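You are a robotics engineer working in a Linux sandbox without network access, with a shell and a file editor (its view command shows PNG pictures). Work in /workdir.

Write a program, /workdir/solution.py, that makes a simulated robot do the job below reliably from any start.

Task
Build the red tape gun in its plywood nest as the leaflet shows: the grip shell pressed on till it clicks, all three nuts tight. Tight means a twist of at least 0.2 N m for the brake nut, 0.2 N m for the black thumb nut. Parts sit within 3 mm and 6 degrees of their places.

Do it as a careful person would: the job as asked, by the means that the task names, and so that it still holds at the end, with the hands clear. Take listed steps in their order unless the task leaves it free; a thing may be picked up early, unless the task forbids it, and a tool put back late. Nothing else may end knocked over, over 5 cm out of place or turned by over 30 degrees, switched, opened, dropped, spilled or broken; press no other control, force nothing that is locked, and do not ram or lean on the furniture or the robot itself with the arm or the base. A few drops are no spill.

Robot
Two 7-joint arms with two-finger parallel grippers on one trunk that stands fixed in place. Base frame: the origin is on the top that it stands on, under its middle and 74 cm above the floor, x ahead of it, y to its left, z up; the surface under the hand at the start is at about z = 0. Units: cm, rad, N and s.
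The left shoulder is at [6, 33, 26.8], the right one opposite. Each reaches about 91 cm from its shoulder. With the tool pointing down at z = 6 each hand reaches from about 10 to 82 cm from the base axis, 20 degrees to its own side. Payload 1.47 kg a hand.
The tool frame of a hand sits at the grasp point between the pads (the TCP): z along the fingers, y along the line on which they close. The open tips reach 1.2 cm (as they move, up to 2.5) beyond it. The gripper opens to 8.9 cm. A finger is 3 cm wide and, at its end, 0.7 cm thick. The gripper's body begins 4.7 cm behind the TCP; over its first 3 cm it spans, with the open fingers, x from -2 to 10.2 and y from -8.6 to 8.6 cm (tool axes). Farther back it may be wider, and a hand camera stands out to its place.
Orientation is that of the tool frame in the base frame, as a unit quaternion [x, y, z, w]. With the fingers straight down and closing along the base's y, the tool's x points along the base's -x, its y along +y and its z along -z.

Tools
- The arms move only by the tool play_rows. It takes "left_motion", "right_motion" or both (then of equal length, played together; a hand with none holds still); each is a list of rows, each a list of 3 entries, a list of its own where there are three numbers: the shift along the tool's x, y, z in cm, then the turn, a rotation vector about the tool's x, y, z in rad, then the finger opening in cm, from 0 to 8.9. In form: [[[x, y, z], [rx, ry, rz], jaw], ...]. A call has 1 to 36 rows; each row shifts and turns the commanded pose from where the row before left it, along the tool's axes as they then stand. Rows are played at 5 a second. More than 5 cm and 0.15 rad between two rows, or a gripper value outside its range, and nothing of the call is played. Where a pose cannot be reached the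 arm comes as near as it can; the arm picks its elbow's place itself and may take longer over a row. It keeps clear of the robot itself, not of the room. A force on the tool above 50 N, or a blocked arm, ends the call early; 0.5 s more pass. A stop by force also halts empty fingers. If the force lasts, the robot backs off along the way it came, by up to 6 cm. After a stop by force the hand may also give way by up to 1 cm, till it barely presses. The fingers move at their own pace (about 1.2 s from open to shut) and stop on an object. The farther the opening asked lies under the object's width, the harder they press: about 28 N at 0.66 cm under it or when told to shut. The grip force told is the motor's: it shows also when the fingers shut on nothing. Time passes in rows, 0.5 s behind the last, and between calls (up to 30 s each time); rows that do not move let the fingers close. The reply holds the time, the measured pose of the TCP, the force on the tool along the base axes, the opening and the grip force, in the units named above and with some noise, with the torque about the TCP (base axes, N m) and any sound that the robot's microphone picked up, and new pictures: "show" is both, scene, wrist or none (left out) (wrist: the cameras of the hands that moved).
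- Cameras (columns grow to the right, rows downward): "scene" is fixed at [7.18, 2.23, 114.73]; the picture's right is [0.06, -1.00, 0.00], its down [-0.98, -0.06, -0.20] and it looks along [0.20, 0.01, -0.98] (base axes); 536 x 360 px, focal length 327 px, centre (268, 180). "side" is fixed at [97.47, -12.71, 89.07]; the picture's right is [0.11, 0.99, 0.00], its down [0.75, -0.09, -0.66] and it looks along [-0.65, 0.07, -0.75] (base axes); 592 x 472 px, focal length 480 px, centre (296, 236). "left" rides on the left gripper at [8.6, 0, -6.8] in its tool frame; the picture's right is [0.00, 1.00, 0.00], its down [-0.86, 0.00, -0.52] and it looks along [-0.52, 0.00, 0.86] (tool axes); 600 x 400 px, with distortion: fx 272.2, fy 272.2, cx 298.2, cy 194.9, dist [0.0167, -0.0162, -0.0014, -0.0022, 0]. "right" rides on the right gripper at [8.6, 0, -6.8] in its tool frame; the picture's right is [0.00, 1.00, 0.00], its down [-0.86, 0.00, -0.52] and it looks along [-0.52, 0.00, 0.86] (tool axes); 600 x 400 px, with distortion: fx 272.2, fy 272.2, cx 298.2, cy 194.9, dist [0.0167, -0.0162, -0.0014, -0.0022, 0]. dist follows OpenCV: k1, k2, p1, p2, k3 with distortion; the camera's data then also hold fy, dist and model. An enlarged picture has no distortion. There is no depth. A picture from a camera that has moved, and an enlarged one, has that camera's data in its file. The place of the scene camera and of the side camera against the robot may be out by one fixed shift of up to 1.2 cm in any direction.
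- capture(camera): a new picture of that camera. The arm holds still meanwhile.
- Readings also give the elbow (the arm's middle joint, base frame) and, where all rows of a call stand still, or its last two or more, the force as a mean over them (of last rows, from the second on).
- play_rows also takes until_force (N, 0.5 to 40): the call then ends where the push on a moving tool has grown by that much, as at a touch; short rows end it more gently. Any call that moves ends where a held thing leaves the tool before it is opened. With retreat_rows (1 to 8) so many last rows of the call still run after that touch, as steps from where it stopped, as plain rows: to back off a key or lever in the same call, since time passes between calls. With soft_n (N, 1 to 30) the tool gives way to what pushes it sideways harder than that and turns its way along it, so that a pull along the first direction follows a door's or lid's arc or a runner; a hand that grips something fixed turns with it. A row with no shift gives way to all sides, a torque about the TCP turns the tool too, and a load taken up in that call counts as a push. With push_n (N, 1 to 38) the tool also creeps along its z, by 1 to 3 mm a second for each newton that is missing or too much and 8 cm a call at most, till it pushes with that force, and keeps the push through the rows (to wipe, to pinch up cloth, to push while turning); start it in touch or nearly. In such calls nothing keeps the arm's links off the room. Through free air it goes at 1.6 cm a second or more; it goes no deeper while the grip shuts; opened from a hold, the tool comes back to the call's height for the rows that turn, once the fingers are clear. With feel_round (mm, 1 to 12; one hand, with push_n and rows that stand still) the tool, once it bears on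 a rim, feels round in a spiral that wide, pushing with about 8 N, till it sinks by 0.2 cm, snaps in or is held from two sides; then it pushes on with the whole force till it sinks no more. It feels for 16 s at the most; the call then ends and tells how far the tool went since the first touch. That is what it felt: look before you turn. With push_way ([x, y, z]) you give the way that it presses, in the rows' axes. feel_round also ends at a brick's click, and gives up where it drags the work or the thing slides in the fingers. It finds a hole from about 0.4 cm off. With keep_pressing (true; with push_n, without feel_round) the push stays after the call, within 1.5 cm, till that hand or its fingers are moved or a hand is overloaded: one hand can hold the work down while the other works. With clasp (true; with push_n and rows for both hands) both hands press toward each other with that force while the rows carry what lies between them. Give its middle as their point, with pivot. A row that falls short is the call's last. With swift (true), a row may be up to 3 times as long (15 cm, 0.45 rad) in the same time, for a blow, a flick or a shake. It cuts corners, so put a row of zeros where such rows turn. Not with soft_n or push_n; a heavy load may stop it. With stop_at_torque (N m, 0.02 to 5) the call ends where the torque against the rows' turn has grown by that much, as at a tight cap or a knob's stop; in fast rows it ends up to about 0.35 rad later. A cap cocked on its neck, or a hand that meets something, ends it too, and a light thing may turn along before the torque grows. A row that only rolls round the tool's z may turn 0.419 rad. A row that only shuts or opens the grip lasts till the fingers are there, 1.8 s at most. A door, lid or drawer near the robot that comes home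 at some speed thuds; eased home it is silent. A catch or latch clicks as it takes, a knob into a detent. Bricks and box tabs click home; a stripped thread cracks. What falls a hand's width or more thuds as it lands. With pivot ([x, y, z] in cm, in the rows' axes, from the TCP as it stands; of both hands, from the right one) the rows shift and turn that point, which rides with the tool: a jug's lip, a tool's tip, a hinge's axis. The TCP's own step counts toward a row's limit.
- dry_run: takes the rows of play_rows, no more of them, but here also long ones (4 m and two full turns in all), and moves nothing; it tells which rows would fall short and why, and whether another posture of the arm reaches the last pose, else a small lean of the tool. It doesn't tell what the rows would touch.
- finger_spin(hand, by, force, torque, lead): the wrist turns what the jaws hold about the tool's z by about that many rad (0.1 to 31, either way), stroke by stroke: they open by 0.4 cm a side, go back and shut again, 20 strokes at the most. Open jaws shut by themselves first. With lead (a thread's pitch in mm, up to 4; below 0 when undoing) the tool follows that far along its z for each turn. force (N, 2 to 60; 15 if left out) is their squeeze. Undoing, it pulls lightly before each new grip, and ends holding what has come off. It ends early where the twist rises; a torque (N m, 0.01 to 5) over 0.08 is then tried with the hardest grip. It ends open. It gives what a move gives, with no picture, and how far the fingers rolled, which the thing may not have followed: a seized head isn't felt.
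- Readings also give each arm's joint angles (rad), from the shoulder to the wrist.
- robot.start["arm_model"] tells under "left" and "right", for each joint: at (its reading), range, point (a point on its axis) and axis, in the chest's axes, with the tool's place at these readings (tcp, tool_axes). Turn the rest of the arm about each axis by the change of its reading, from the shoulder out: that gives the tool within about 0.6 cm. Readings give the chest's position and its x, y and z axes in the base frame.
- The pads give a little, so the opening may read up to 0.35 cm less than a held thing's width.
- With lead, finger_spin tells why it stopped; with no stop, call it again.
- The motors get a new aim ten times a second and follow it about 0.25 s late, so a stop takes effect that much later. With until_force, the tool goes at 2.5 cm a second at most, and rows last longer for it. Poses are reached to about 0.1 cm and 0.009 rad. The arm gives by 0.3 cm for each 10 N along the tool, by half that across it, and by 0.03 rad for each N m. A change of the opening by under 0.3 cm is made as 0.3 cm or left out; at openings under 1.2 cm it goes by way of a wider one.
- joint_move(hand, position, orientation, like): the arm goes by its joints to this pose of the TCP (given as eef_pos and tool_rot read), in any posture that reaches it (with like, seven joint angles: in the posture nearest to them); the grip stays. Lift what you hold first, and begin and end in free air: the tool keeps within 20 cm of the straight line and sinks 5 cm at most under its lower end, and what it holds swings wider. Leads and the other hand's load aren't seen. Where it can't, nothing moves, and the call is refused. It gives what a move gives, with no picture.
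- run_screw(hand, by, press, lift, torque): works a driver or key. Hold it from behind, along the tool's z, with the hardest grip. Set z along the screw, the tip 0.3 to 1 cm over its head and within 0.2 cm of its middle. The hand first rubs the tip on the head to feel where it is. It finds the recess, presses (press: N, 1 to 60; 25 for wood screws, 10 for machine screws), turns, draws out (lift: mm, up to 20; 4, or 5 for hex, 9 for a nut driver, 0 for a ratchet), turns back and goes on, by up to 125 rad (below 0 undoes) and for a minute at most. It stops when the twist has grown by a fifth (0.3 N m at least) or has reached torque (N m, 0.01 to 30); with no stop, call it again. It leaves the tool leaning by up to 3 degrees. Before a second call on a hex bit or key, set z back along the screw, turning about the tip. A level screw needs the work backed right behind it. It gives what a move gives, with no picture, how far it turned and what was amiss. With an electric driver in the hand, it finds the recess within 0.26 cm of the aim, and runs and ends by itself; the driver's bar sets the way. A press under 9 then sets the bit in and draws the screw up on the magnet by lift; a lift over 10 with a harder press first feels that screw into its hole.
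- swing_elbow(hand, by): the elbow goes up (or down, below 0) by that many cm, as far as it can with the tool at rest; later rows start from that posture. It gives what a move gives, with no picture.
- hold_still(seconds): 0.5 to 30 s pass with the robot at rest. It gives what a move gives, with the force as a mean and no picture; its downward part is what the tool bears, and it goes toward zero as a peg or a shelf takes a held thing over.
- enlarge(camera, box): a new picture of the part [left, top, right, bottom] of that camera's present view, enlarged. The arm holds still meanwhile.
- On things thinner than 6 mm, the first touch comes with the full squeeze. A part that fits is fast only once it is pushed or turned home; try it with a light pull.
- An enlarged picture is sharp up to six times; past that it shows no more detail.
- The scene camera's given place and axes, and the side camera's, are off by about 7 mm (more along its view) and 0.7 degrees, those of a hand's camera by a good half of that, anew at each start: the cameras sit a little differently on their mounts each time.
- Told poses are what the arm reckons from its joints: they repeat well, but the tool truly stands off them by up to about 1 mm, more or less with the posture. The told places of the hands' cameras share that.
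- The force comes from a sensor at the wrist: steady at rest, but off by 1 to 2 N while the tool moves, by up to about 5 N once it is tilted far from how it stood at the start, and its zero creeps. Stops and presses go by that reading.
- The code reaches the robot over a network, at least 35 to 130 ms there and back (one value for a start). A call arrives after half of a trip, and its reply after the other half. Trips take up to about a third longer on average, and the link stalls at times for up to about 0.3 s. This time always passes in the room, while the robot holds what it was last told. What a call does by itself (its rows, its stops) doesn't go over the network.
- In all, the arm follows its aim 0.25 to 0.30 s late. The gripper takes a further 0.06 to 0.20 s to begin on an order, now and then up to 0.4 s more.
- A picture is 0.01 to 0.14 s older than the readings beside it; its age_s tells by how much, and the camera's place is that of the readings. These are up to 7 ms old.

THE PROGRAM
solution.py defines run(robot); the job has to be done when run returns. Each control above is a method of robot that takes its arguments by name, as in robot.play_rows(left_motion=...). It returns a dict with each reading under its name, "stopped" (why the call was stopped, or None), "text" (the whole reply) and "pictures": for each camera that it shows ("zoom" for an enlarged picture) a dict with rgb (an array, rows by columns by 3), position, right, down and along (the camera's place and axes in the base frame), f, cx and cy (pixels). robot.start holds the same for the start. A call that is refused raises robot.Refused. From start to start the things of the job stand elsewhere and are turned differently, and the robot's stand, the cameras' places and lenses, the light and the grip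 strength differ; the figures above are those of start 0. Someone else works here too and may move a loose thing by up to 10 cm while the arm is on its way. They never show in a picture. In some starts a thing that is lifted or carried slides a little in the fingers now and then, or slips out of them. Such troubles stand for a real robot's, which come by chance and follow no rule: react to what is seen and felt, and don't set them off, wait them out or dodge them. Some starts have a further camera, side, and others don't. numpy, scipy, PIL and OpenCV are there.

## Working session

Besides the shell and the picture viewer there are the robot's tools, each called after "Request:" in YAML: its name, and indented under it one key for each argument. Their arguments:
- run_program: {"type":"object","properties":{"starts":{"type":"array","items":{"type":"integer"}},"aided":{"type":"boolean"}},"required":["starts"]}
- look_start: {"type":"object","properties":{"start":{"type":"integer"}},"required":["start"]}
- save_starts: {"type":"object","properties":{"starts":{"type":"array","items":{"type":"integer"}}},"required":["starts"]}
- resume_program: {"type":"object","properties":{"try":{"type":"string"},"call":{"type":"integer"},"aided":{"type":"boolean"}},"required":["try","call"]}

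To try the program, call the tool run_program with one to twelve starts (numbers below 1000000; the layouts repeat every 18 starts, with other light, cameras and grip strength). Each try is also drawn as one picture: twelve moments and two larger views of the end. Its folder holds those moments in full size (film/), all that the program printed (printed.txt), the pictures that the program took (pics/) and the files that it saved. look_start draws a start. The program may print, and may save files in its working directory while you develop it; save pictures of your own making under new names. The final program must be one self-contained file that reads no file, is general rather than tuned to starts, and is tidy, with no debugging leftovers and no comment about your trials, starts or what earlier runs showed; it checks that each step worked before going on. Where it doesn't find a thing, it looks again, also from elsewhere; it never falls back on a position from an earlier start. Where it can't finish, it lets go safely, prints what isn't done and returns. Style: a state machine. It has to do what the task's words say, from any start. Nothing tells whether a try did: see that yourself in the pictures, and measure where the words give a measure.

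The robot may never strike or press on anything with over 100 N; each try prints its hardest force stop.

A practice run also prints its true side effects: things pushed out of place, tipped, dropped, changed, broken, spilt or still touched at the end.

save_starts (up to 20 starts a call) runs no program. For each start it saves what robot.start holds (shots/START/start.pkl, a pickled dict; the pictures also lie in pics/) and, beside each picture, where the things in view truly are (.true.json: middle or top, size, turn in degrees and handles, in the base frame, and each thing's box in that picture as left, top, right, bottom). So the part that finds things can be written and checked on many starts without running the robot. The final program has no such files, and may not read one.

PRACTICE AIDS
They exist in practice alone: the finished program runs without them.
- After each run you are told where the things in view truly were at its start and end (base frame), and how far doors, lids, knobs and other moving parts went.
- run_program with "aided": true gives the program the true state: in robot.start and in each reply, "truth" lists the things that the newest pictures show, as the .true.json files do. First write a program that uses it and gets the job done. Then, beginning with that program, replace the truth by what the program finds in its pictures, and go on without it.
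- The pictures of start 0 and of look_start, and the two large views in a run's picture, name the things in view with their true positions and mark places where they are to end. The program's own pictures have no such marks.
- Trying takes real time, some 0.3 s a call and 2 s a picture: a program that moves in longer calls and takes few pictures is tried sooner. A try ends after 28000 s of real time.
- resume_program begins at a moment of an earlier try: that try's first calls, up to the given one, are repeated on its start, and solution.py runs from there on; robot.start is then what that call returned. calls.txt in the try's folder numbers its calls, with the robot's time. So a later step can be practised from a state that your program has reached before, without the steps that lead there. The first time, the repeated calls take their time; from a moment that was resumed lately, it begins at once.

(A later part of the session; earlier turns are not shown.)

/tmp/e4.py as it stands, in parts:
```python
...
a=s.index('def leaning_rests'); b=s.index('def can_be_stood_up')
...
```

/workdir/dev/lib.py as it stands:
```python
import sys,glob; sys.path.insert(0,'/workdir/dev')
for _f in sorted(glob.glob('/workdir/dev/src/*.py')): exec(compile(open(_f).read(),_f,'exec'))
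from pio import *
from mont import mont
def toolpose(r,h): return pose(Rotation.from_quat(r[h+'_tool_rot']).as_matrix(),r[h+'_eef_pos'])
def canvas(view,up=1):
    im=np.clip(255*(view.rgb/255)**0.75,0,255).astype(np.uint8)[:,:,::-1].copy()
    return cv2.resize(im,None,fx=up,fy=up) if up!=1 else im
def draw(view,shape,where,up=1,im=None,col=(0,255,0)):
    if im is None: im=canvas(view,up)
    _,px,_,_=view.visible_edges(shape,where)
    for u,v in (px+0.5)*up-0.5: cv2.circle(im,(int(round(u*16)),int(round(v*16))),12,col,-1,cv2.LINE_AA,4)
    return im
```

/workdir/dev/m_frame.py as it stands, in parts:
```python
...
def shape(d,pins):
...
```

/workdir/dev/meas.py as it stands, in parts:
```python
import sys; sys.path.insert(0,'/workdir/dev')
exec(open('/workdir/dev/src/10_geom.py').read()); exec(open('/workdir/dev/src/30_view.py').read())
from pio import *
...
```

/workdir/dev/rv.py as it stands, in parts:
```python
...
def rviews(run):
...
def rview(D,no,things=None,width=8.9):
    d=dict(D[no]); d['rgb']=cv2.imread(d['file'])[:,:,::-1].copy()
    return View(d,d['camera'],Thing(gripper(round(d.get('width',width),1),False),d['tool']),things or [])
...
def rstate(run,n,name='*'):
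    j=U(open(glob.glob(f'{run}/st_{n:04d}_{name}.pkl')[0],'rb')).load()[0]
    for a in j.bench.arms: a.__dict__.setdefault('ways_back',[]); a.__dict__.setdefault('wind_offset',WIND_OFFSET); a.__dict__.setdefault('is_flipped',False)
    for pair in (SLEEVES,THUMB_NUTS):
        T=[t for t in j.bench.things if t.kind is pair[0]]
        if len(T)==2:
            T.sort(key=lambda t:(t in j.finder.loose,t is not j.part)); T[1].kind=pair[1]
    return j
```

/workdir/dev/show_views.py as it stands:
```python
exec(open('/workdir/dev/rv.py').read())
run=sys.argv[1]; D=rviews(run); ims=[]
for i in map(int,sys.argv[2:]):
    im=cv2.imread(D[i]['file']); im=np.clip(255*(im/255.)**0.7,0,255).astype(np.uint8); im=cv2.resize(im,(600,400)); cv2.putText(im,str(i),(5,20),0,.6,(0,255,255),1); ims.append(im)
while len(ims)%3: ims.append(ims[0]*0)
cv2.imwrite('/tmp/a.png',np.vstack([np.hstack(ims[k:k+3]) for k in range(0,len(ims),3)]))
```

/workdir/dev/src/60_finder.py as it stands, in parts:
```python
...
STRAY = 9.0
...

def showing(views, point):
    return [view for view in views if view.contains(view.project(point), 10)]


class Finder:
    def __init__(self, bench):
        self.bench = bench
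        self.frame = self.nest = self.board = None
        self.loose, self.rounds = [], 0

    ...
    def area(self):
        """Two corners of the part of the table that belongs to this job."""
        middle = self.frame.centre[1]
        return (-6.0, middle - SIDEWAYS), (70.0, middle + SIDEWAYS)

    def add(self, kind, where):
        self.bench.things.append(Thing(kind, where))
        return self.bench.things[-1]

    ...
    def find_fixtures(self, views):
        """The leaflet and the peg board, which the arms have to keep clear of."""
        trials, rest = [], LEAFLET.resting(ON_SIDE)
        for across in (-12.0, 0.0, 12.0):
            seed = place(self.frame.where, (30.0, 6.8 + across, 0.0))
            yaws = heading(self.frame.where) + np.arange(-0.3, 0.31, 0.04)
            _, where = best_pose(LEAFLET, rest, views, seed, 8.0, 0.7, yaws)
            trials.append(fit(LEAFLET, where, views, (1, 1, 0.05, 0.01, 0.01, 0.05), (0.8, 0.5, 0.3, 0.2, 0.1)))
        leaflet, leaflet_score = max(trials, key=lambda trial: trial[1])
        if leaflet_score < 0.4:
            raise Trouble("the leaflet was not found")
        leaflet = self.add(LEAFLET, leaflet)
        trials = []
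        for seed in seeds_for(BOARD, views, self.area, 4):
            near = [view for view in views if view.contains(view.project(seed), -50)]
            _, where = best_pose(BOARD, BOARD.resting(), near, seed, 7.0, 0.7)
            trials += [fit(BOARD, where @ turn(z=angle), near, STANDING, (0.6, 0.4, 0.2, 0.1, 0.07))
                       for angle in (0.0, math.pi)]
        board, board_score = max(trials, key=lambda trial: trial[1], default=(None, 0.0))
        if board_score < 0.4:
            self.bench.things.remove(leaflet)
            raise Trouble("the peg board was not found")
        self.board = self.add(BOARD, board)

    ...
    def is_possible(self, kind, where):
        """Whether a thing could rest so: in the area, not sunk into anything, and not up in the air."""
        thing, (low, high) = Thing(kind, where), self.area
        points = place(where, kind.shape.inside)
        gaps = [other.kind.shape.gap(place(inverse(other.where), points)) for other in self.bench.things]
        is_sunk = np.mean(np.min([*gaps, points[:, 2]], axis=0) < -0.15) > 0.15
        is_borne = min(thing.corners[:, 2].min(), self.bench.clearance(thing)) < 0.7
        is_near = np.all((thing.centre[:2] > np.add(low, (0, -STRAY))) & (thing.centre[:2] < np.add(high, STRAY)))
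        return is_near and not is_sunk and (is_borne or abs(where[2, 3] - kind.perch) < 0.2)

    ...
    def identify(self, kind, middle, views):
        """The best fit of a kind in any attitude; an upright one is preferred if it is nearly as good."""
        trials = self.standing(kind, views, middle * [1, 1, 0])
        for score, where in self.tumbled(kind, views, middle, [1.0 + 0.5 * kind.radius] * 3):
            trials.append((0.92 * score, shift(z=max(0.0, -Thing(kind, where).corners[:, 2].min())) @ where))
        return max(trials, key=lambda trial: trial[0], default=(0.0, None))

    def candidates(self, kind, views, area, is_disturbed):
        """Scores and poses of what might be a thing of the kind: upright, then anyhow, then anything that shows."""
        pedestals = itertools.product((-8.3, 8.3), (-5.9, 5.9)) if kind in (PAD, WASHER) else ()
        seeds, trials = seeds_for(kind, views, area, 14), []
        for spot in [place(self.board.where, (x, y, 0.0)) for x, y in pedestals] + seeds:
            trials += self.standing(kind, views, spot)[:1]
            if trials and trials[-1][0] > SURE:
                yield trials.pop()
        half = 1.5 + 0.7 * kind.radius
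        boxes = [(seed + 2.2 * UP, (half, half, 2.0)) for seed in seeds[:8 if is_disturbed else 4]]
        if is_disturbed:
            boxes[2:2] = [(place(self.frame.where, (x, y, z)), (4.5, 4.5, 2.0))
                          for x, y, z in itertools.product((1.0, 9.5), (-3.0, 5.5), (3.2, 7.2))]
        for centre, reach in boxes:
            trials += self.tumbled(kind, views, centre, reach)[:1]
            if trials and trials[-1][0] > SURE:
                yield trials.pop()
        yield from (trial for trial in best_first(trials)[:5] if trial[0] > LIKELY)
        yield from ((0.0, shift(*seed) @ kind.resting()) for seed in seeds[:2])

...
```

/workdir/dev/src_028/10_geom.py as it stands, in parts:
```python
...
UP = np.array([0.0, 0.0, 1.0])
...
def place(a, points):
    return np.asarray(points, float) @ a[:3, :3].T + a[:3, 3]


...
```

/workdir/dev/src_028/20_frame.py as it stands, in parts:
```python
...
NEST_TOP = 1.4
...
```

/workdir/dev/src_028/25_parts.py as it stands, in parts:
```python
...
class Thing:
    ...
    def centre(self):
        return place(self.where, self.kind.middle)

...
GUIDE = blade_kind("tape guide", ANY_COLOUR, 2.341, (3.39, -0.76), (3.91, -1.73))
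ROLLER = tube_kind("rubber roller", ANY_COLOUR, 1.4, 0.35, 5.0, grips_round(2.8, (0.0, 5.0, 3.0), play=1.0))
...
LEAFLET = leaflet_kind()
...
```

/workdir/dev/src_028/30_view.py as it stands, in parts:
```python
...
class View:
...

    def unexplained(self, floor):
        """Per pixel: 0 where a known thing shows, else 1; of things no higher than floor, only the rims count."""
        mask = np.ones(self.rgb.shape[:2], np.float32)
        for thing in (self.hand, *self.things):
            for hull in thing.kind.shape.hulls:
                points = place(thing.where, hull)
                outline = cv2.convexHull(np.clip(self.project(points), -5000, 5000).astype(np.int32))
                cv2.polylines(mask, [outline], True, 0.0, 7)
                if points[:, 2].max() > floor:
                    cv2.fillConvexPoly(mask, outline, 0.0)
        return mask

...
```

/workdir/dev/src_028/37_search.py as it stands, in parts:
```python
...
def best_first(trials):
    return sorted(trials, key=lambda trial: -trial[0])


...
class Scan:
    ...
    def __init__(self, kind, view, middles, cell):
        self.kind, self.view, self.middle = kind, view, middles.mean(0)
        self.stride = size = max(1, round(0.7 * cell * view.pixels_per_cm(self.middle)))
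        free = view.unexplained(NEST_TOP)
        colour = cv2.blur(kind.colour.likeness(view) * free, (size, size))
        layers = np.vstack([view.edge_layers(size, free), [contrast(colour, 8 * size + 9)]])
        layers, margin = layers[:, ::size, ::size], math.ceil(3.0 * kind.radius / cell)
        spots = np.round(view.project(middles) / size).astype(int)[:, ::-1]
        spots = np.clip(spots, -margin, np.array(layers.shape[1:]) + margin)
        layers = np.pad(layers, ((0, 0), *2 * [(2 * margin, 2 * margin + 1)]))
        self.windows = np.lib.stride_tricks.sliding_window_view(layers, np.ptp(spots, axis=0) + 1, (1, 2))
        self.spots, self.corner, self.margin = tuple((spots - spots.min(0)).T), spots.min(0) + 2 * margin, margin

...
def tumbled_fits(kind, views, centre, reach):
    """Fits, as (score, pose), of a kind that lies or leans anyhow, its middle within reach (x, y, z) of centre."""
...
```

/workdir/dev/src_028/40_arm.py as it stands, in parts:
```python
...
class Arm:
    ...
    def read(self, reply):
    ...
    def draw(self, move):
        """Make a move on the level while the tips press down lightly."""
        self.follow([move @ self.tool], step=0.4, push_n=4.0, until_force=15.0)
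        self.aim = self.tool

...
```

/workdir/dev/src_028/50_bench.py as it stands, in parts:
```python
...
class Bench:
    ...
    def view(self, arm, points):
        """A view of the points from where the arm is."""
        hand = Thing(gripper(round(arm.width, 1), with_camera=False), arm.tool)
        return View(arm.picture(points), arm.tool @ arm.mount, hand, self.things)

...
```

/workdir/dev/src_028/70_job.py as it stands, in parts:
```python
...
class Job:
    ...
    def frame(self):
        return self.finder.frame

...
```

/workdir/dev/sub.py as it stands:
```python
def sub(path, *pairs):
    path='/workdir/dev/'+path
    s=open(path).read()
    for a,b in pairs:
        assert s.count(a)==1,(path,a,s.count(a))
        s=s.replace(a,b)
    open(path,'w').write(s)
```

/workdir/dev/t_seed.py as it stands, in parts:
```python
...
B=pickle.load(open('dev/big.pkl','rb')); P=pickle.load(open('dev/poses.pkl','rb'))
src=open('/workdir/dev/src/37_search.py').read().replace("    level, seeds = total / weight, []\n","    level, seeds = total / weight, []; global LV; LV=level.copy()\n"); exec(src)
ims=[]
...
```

```bash
cd /workdir; sed -n '/^\[338 /,/^\[528 /p' runs/028_start20/out.txt | cut -c1-170;  sed -n '/^\[471 /,/^\[784 /p' runs/028_start23/out.txt | cut -c1-170; python - <<'E'
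exec(open('/workdir/dev/rv.py').read())
for r,n in (('028_start20',338),('028_start23',471),('026_start15',1069)):
    D=rviews('runs/'+r); print([d['no'] for d in D if d['state']==n][:3])
    j=rstate('runs/'+r,n,'seek'); L=[t for t in j.bench.things if t.kind is LEAFLET][0]; print(L.where.round(2),j.part.centre)
E
```

```text
[338 t=729.6 cpu=213] seek tape guide
   confirm tape guide [27.8 18.9  2.1] 0.27 (array([27.8, 20.3,  1.7]), array([ 0.26, -0.96,  0.04])) v96 7s
   confirm tape guide [44.2 -0.1  3.8] 0.33 (array([44.2, -0.5,  3.9]), array([ 0.98,  0.  , -0.19])) v99 10s
   confirm tape guide [44.1 -2.1  3.4] 0.35 (array([44. , -1.8,  2.8]), array([0.98, 0.02, 0.18])) v102 10s
   confirm tape guide [32.2 18.5  2.5] 0.29 (array([31.9, 20.2,  0.7]), array([0.34, 0.94, 0.04])) v105 9s
   confirm tape guide [30.2  3.4  4.1] 0.24 (array([32.6,  1.5,  3.4]), array([-0.43,  0.9 ,  0.  ])) v108 9s
   confirm tape guide [49.2 12.1  2.5] 0.26 (array([48.4,  9.2,  2.6]), array([ 0.81, -0.59, -0.04])) v111 8s
   search tape guide None 138
   confirm tape guide [33.  -0.9  8.9] 0.26 (array([32.8,  1.1,  7.8]), array([ 0.93,  0.02, -0.36])) v132 9s
   confirm tape guide [31.5 -3.3  3.2] 0.26 (array([31.1, -2.6,  2.7]), array([-0.95, -0.12, -0.28])) v135 8s
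   confirm tape guide [33.4  1.4  3.5] 0.24 (array([30.3,  1.7,  6.1]), array([0.9 , 0.38, 0.21])) v138 9s
   confirm tape guide [49.3 13.7  1.1] 0.26 (array([48.5, 12.7,  2.5]), array([ 0.02, -0.92,  0.4 ])) v141 8s
   confirm tape guide [28.3  0.7  4.1] 0.26 (array([29.3,  2.1,  6.9]), array([1.  , 0.05, 0.07])) v144 10s
   confirm tape guide [49.6 12.4  2.5] 0.44 (array([49.7, 11.9,  2.8]), array([0.84, 0.37, 0.4 ])) v147 7s
   search tape guide None 164
   SEEK tape guide believed (array([44.6,  5.9,  2.5]), array([-0.  ,  0.01,  1.  ])) truth [([50.5, 13.9, 2.8], 31)]
TROUBLE tape guide seek the tape guide was not found again
Trouble in seek: the tape guide was not found again
[526 t=1196.3 cpu=517] recover tape guide
[528 t=1205.5 cpu=517] seek tape guide
[471 t=992.8 cpu=327] seek tape guide
   confirm tape guide [51.4  1.8  2.5] 0.27 (array([51.4,  1.9,  2.4]), array([0.86, 0.5 , 0.14])) v134 8s
   confirm tape guide [ 43.4 -22.7   2.2] 0.29 (array([ 41.5, -22.8,   2.7]), array([-0.59, -0.78, -0.21])) v137 9s
   confirm tape guide [50.2  8.4  1.9] 0.42 (array([51. ,  7.6,  4.1]), array([0.99, 0.03, 0.17])) v140 8s
   confirm tape guide [47.5  4.1  2.7] 0.33 (array([47.7,  5.4,  3.2]), array([ 0.97,  0.13, -0.2 ])) v143 7s
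   confirm tape guide [35.1  4.   3.3] 0.25 (array([32.7,  5.1,  3.1]), array([0.94, 0.32, 0.08])) v146 8s
   confirm tape guide [ 41.5 -17.2   2.5] 0.39 (array([ 40.1, -19.5,   2.1]), array([-0.85, -0.45,  0.26])) v149 9s
   confirm tape guide [44.7 -3.2  2.5] 0.37 (array([44. , -4.5,  2.6]), array([-0.11,  0.97, -0.22])) v152 9s
   search tape guide None 126
   confirm tape guide [51.5  1.7  2.6] 0.3 (array([51.1,  4.5,  4.4]), array([ 0.76, -0.63,  0.17])) v173 8s
   confirm tape guide [ -5.7 -32.5   2.5] 0.0 False v173 0s
   confirm tape guide [ -5.5 -31.1   0.4] 0.0 False v173 0s
   confirm tape guide [-1.1 33.5  2.7] 0.0 False v173 0s
   confirm tape guide [ -1.6 -32.3   2.5] 0.0 False v173 0s
   search tape guide None 121
   SEEK tape guide believed (array([48.5, -2.2,  2.5]), array([-0.  ,  0.01,  1.  ])) truth [([51.5, 1.9, 2.6], 49)]
TROUBLE tape guide seek the tape guide was not found again
Trouble in seek: the tape guide was not found again
[635 t=1377.8 cpu=576] recover tape guide
[637 t=1389.3 cpu=576] seek tape guide
   confirm tape guide [ 43.3 -21.7   2.4] 0.25 (array([ 41.4, -21.9,   2.6]), array([ 0.43, -0.88, -0.19])) v179 10s
   confirm tape guide [50.4  5.5  4.1] 0.33 (array([49.3,  7. ,  3.7]), array([-0.66,  0.75,  0.04])) v182 9s
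   confirm tape guide [50.3  6.6  2.6] 0.39 (array([51.1,  7.5,  4.8]), array([0.9 , 0.4 , 0.18])) v185 8s
   confirm tape guide [ 40.5 -18.5   2.4] 0.29 (array([ 39.3, -19.7,   3.4]), array([0.87, 0.35, 0.33])) v188 10s
   confirm tape guide [50.1 -3.4  2. ] 0.36 (array([51.1, -5.1,  4.8]), array([ 0.85,  0.5 , -0.15])) v191 8s
   confirm tape guide [ 41.5 -17.2   2.5] 0.34 (array([ 38.4, -19.4,   4.7]), array([-0.76,  0.38, -0.52])) v194 9s
   confirm tape guide [44.7 -3.2  2.5] 0.38 (array([43.7, -4.7,  1.3]), array([0.35, 0.91, 0.21])) v197 9s
   search tape guide None 134
   confirm tape guide [-1.8 31.1  4.3] 0.0 False v215 0s
   confirm tape guide [51.4  1.8  2.4] 0.72 (array([51.4,  1.7,  2.5]), array([-0.04, -0.75,  0.66])) v218 8s
   search tape guide (array([51.4,  1.7,  2.5]), 0.85) 135
   SEEK tape guide believed (array([51.4,  1.7,  2.5]), array([-0.04, -0.75,  0.66])) truth [([51.5, 1.9, 2.6], 49)]
[784 t=1776.0 cpu=847] approach tape guide
[91, 92, 93]
[[ 1.    0.02  0.   50.57]
 [ 0.    0.01 -1.   11.51]
 [-0.02  1.    0.01  0.14]
 [ 0.    0.    0.    1.  ]] [44.612  5.871  2.509]
[129, 130, 131]
[[  1.     0.02  -0.01  52.57]
 [ -0.01  -0.    -1.   -10.6 ]
 [ -0.02   1.    -0.     0.23]
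 [  0.     0.     0.     1.  ]] [48.506 -2.227  2.516]
[292, 293, 294]
[[  1.    -0.     0.03  50.26]
 [  0.03   0.    -1.   -10.75]
 [  0.     1.     0.    -0.02]
 [  0.     0.     0.     1.  ]] [ 41.114 -11.217   2.504]
```

```bash
cd /workdir; python dev/show_views.py runs/028_start20 91 92 93 139 140 141; cp /tmp/a.png /tmp/b.png; python dev/show_views.py runs/028_start23 129 130 131 132 133 134; python - <<'E'
import cv2,numpy as np
cv2.imwrite('/tmp/a.png',np.vstack([cv2.imread('/tmp/b.png'),cv2.imread('/tmp/a.png')]))
E
```

```text
(no output)
```

View /tmp/a.png

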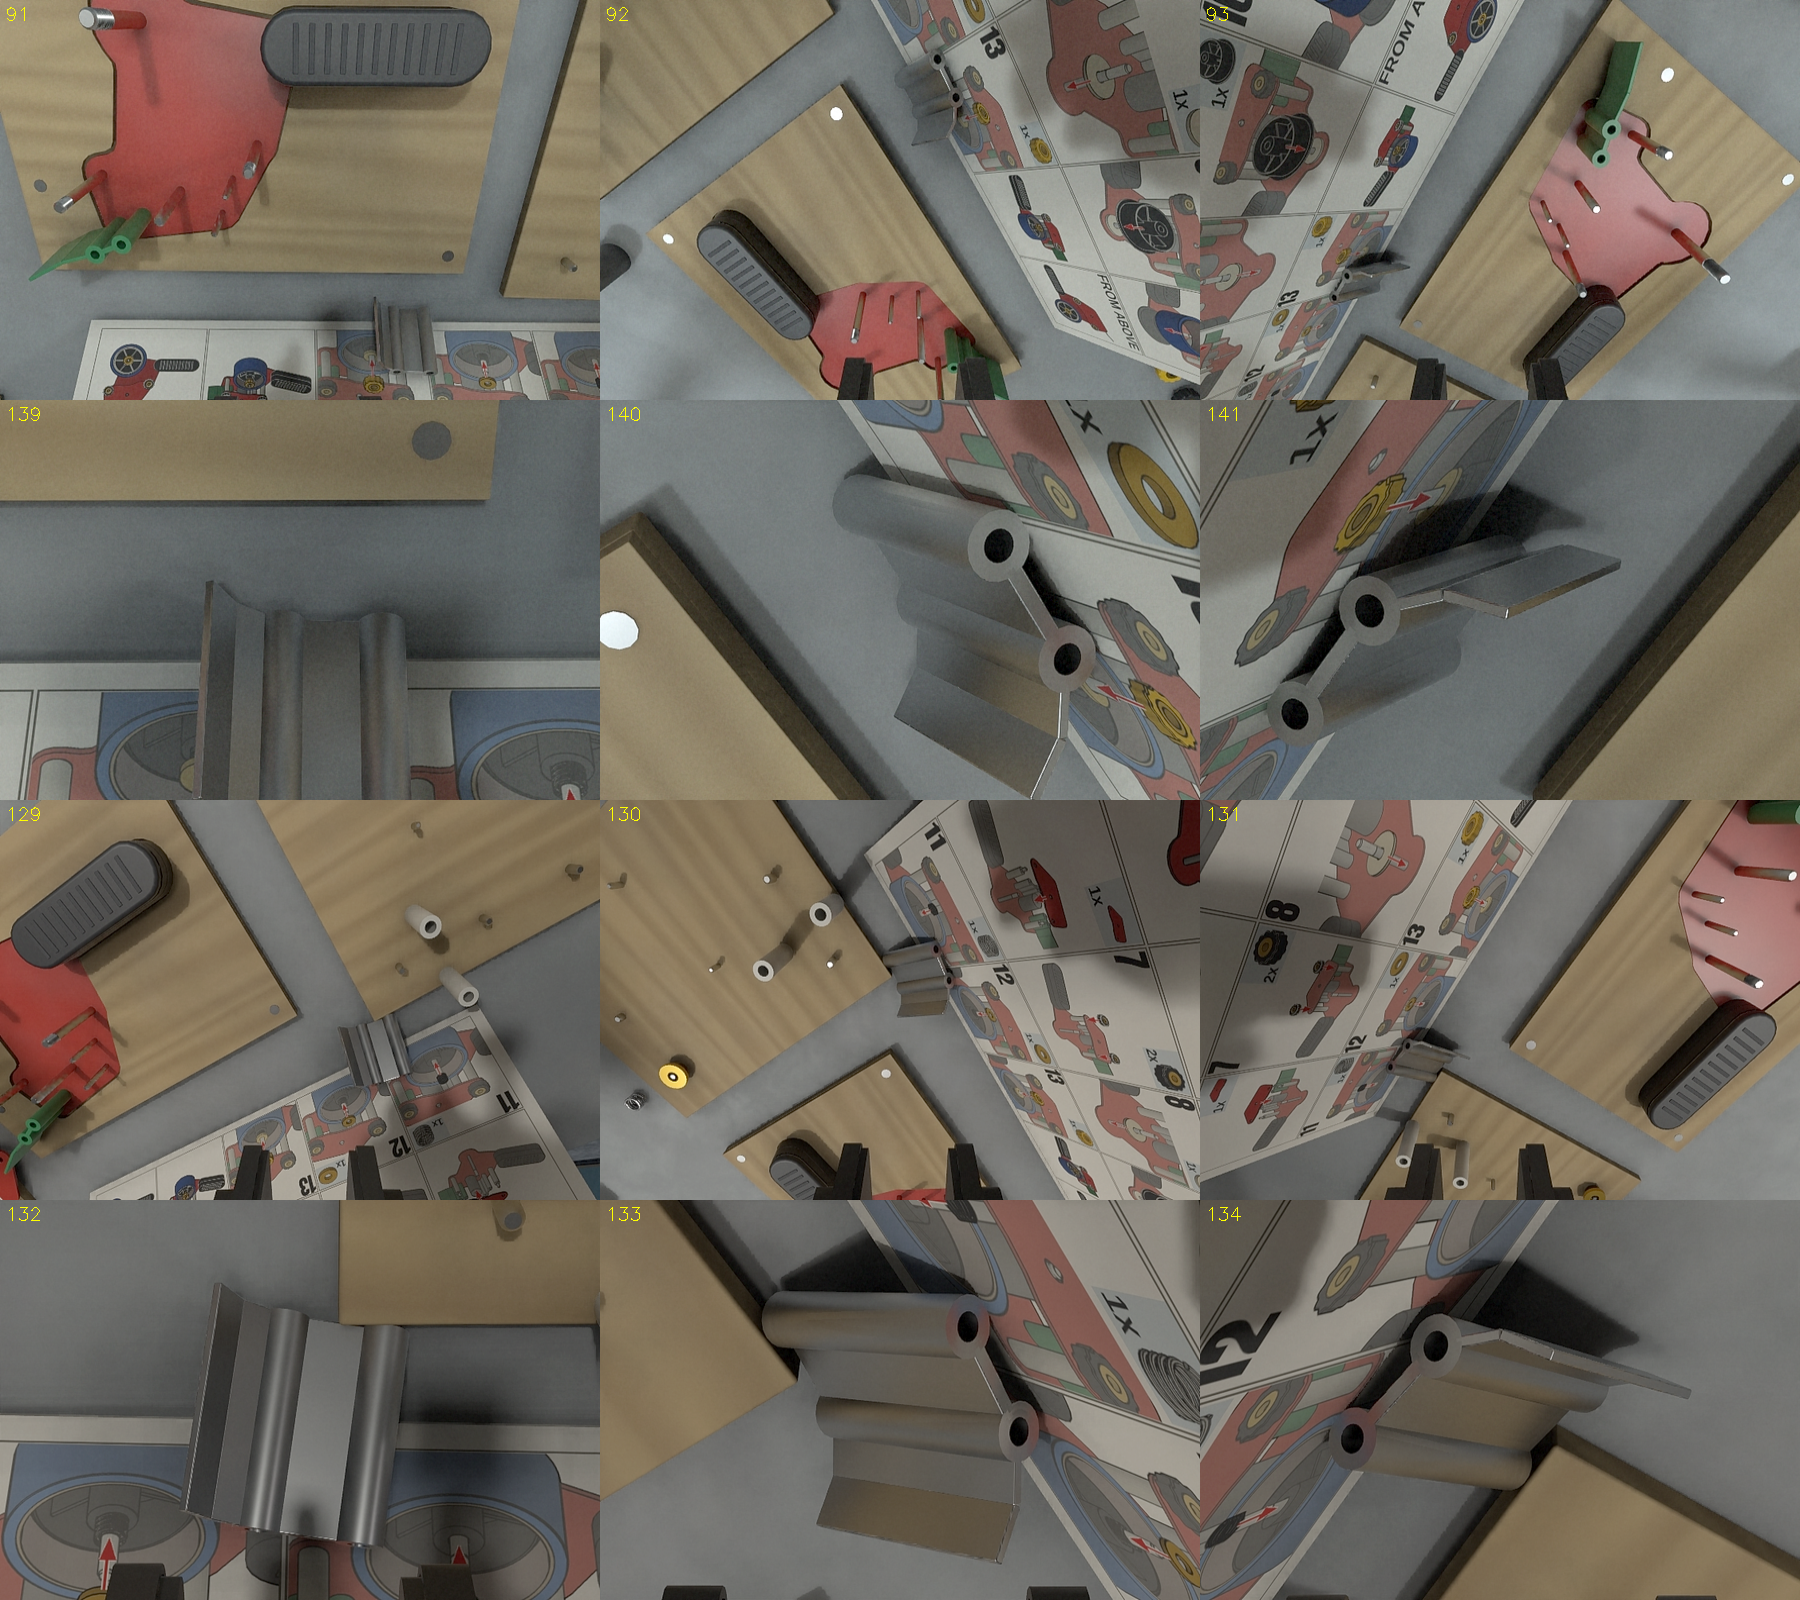

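```bash
cd /workdir/dev; cat > /tmp/e.py <<'E'
from sub import sub
sub('src/30_view.py',
('''    def unexplained(self, floor):
        """Per pixel: 0 where a known thing shows, else 1; of things no higher than floor, only the rims count."""
        mask = np.ones(self.rgb.shape[:2], np.float32)
        for thing in (self.hand, *self.things):
            for hull in thing.kind.shape.hulls:
''','''    def unexplained(self, floor, skip=None):
        """Per pixel: 0 where a known thing shows, else 1; of things no higher than floor, only the rims count."""
        mask = np.ones(self.rgb.shape[:2], np.float32)
        for thing in (self.hand, *self.things):
            for hull in thing.kind.shape.hulls if thing.kind is not skip else ():
'''))
sub('src/37_search.py',("        free = view.unexplained(NEST_TOP)\n","        free = view.unexplained(NEST_TOP, skip=LEAFLET)\n"))
sub('src/60_finder.py',
("        self.frame = self.nest = self.board = None\n","        self.frame = self.nest = self.board = self.leaflet = None\n"),
("        leaflet = self.add(LEAFLET, leaflet)\n","        self.leaflet = self.add(LEAFLET, leaflet)\n"),
("            self.bench.things.remove(leaflet)\n","            self.bench.things.remove(self.leaflet)\n"),
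('''        boxes = [(seed + 2.2 * UP, (half, half, 2.0)) for seed in seeds[:8 if is_disturbed else 4]]
        if is_disturbed:
            boxes[2:2] = [(place(self.frame.where, (x, y, z)), (4.5, 4.5, 2.0))
                          for x, y, z in itertools.product((1.0, 9.5), (-3.0, 5.5), (3.2, 7.2))]
''','''        boxes = [(seed + 2.2 * UP, (half, half, 2.0)) for seed in seeds[:8 if is_disturbed else 4]]
        if is_disturbed:
            boxes[2:2] = [box for box in self.cluttered_places() if is_within(box[0], area, 4.5)]
'''),
('''    def candidates(self''','''    def cluttered_places(self):
        """Boxes (middle, reach) where a fallen part does not stand out: among the pins, and at the leaflet's foot."""
        pins = itertools.product((1.0, 9.5), (-3.0, 5.5), (3.2, 7.2))
        boxes = [(place(self.frame.where, spot), (4.5, 4.5, 2.0)) for spot in pins]
        return boxes + [(place(self.leaflet.where, (-0.8, 2.0, along)), (2.2, 4.5, 2.0)) for along in range(-18, 19, 9)]

    def candidates(self'''),
('''def showing(views''','''def is_within(point, area, margin):
    low, high = area
    return np.all((point[:2] > np.subtract(low, margin)) & (point[:2] < np.add(high, margin)))


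def showing(views'''),
("        thing, (low, high) = Thing(kind, where), self.area\n","        thing = Thing(kind, where)\n"),
("        is_near = np.all((thing.centre[:2] > np.add(low, (0, -STRAY))) & (thing.centre[:2] < np.add(high, STRAY)))\n",
 "        is_near = is_within(thing.centre, self.area, STRAY) and thing.centre[0] > self.area[0][0]\n"))
E
PYTHONPATH=. python /tmp/e.py; cd ..; sed -i "s/^    for pair in (SLEEVES,THUMB_NUTS):/    j.finder.__dict__.setdefault('leaflet',next((t for t in j.bench.things if t.kind is LEAFLET),None))\n&/" dev/rv.py
(OMP_NUM_THREADS=1 timeout 550 python dev/t_cand.py runs/028_start20 runs/026_start15 > /tmp/r0.txt 2>&1 &  OMP_NUM_THREADS=1 timeout 550 python dev/t_cand.py runs/028_start23 runs/026_start12 > /tmp/r1.txt 2>&1; wait); cat /tmp/r0.txt /tmp/r1.txt
```

```text
028_start20 199 grip shell [21.5, 10.5, 0.9] 0 0.72@0.1 HIT 1s
028_start20 277 tape wiper [42.6, -0.2, 3.8] 11 0.62@0.2 HIT 30s
028_start20 338 tape guide [50.5, 13.9, 2.8] 31 0.46@0.1 HIT 106s
026_start15 186 grip shell [37.9, -32.9, 2.0] 13 0.68@0.2 HIT 18s
026_start15 218 grip shell [32.7, -10.2, 3.7] 0 0.61@0.3 HIT 27s
026_start15 250 grip shell [29.2, -10.5, 2.3] 0 0.80@0.2 HIT 21s
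026_start15 342 tape wiper [38.8, -14.7, 3.9] 0 0.67@0.1 HIT 3s
026_start15 374 tape wiper [43.3, -20.7, 3.8] 18 0.65@0.2 HIT 33s
026_start15 420 tape wiper [14.0, 6.7, 2.5] 0 0.63@0.2 HIT 1s
026_start15 480 tape wiper [42.7, -27.1, 2.1] 78 0.62@0.2 HIT 32s
026_start15 513 tape wiper [13.6, 6.6, 0.6] 90 0.58@0.2 HIT 20s
026_start15 547 tape wiper [55.9, -59.2, 0.6] 90 0.66@0.1 HIT 19s
026_start15 922 tape guide [41.2, -18.0, 4.4] 40 0.56@0.1 HIT 40s
026_start15 1034 rubber roller [36.6, 12.3, 3.5] 0 0.57@0.1 HIT 0s
028_start23 228 grip shell [61.9, -48.5, 0.9] 0 0.66@0.1 HIT 1s
028_start23 365 tape wiper [24.8, -6.4, 1.4] 70 0.53@0.1 HIT 82s
028_start23 398 tape wiper [17.2, 15.8, 2.5] 0 0.50@0.2 HIT 52s
028_start23 471 tape guide [51.5, 1.9, 2.6] 49 0.50@0.2 HIT 86s
028_start23 800 tape guide [14.6, -7.7, 2.5] 0 0.58@0.2 HIT 1s
028_start23 853 tape guide [17.2, 16.1, 2.5] 0 0.47@0.1 HIT 52s
026_start12 433 grip shell [24.7, -16.9, 0.9] 0 0.70@0.2 HIT 1s
026_start12 465 grip shell [24.0, -8.1, 1.7] 90 0.69@0.2 HIT 17s
026_start12 522 tape wiper [33.3, 25.4, 1.1] 103 0.48@0.2 HIT 88s
026_start12 578 tape wiper [15.6, 13.7, 0.6] 90 0.62@0.3 HIT 19s
026_start12 620 tape wiper [44.4, 18.9, 1.9] 90 0.55@0.2 HIT 28s
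026_start12 655 tape wiper [14.1, -10.3, 2.5] 0 0.56@0.1 HIT 15s
026_start12 686 tape wiper [18.8, -12.8, 0.6] 90 0.56@0.2 HIT 18s
026_start12 837 tape wiper [44.3, 16.6, 1.7] 90 0.57@0.2 HIT 32s
```

```bash
cd /workdir; cat > /tmp/c.py <<'E'
exec(open('/workdir/dev/rv.py').read())
import time
def ident(run,n,vs,mid):
    D=rviews(run); j=rstate(run,n,'seek'); j.bench.things.remove(j.part)
    views=[rview(D,i,j.bench.things) for i in vs]; s,w=j.finder.identify(j.part.kind,np.array(mid),views); print(run,round(s,2),w is not None and place(w,j.part.kind.middle).round(1),flush=True)
if sys.argv[1]=='0':
    ident('runs/028_start20',338,(139,140,141),(50.0,13.7,2.0)); ident('runs/028_start23',471,(132,133,134),(51.4,1.8,2.5))
else:
    run='runs/026_start15'; D=rviews(run); j=rstate(run,1069,'seek'); j.bench.things.remove(j.part)
    ids=[d['no'] for d in D if d['state']==1069]; print(ids)
    views=[rview(D,i,j.bench.things) for i in range(316,334)]; t=time.time()
    for s,w in j.finder.candidates(ROLLER,views,j.finder.area,True): print(round(s,2),place(w,ROLLER.middle).round(1),round(time.time()-t),flush=True)
E
(OMP_NUM_THREADS=1 python /tmp/c.py 0 > /tmp/r0.txt 2>&1 &  OMP_NUM_THREADS=1 python /tmp/c.py 1 > /tmp/r1.txt 2>&1; wait); cat /tmp/r0.txt /tmp/r1.txt
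```

```text
runs/028_start20 0.51 [51.6 13.8  2.8]
runs/028_start23 0.71 [51.4  1.7  2.5]
[292, 293, 294, 295, 296, 297, 298, 299, 300, 301, 302, 303, 304, 305, 306, 307, 308, 309, 310, 311, 312, 313, 314, 315, 316, 317, 318, 319, 320, 321, 322, 323, 324, 325, 326, 327, 328, 329, 330, 331, 332, 333, 334, 335, 336, 337, 338, 339, 340, 341, 342, 343, 344, 345, 346, 347, 348]
0.51 [ -5.4 -29.2   1.1] 43
0.46 [48.2  5.1  1.4] 43
0.44 [ -5.4 -38.2   1. ] 43
0.38 [ 35.3 -13.8   5.1] 43
0.35 [-1.6  6.5  3.9] 43
0.0 [ 47.2 -23.6   2.5] 43
0.0 [ -2.4 -31.6   2.5] 43
```

```bash
cd /workdir; cat > /tmp/c.py <<'E'
exec(open('/workdir/dev/rv.py').read())
run='runs/028_start20'; D=rviews(run); j=rstate(run,338,'seek'); j.bench.things.remove(j.part); f=j.finder
views=[rview(D,i,j.bench.things) for i in (139,140,141)]
fits=best_first(tumbled_fits(GUIDE,views,np.array((50.0,13.7,2.0)),[1+.5*GUIDE.radius]*3))
for s,w in fits[:8]: print(round(s,2),place(w,GUIDE.middle).round(1),w[2,:3].round(2),f.is_possible(GUIDE,w))
s,w=f.identify(GUIDE,np.array((50.0,13.7,2.0)),views)
cv2.imwrite('/tmp/a.png',np.vstack([np.hstack([draw(v,GUIDE.shape,x) for v in views]) for x in (w,fits[0][1])]))
E
python /tmp/c.py
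```

```text
0.55 [51.6 13.8  2.1] [-0.    0.51 -0.86] True
0.46 [49.3 13.6  1.9] [ 0.73  0.53 -0.42] True
0.45 [48.8 13.9  0.8] [-0.27 -0.87 -0.42] True
0.44 [49.9 14.   3.2] [ 0.73 -0.53 -0.43] True
0.44 [49.9 15.3  3.3] [ 0.51  0.76 -0.42] True
0.44 [49.5 15.9  2.4] [ 0.89  0.18 -0.42] True
0.42 [49.7 12.6  2.7] [-0.9   0.03 -0.43] True
0.41 [49.7 13.6  2.9] [-0.77  0.48 -0.42] True
```

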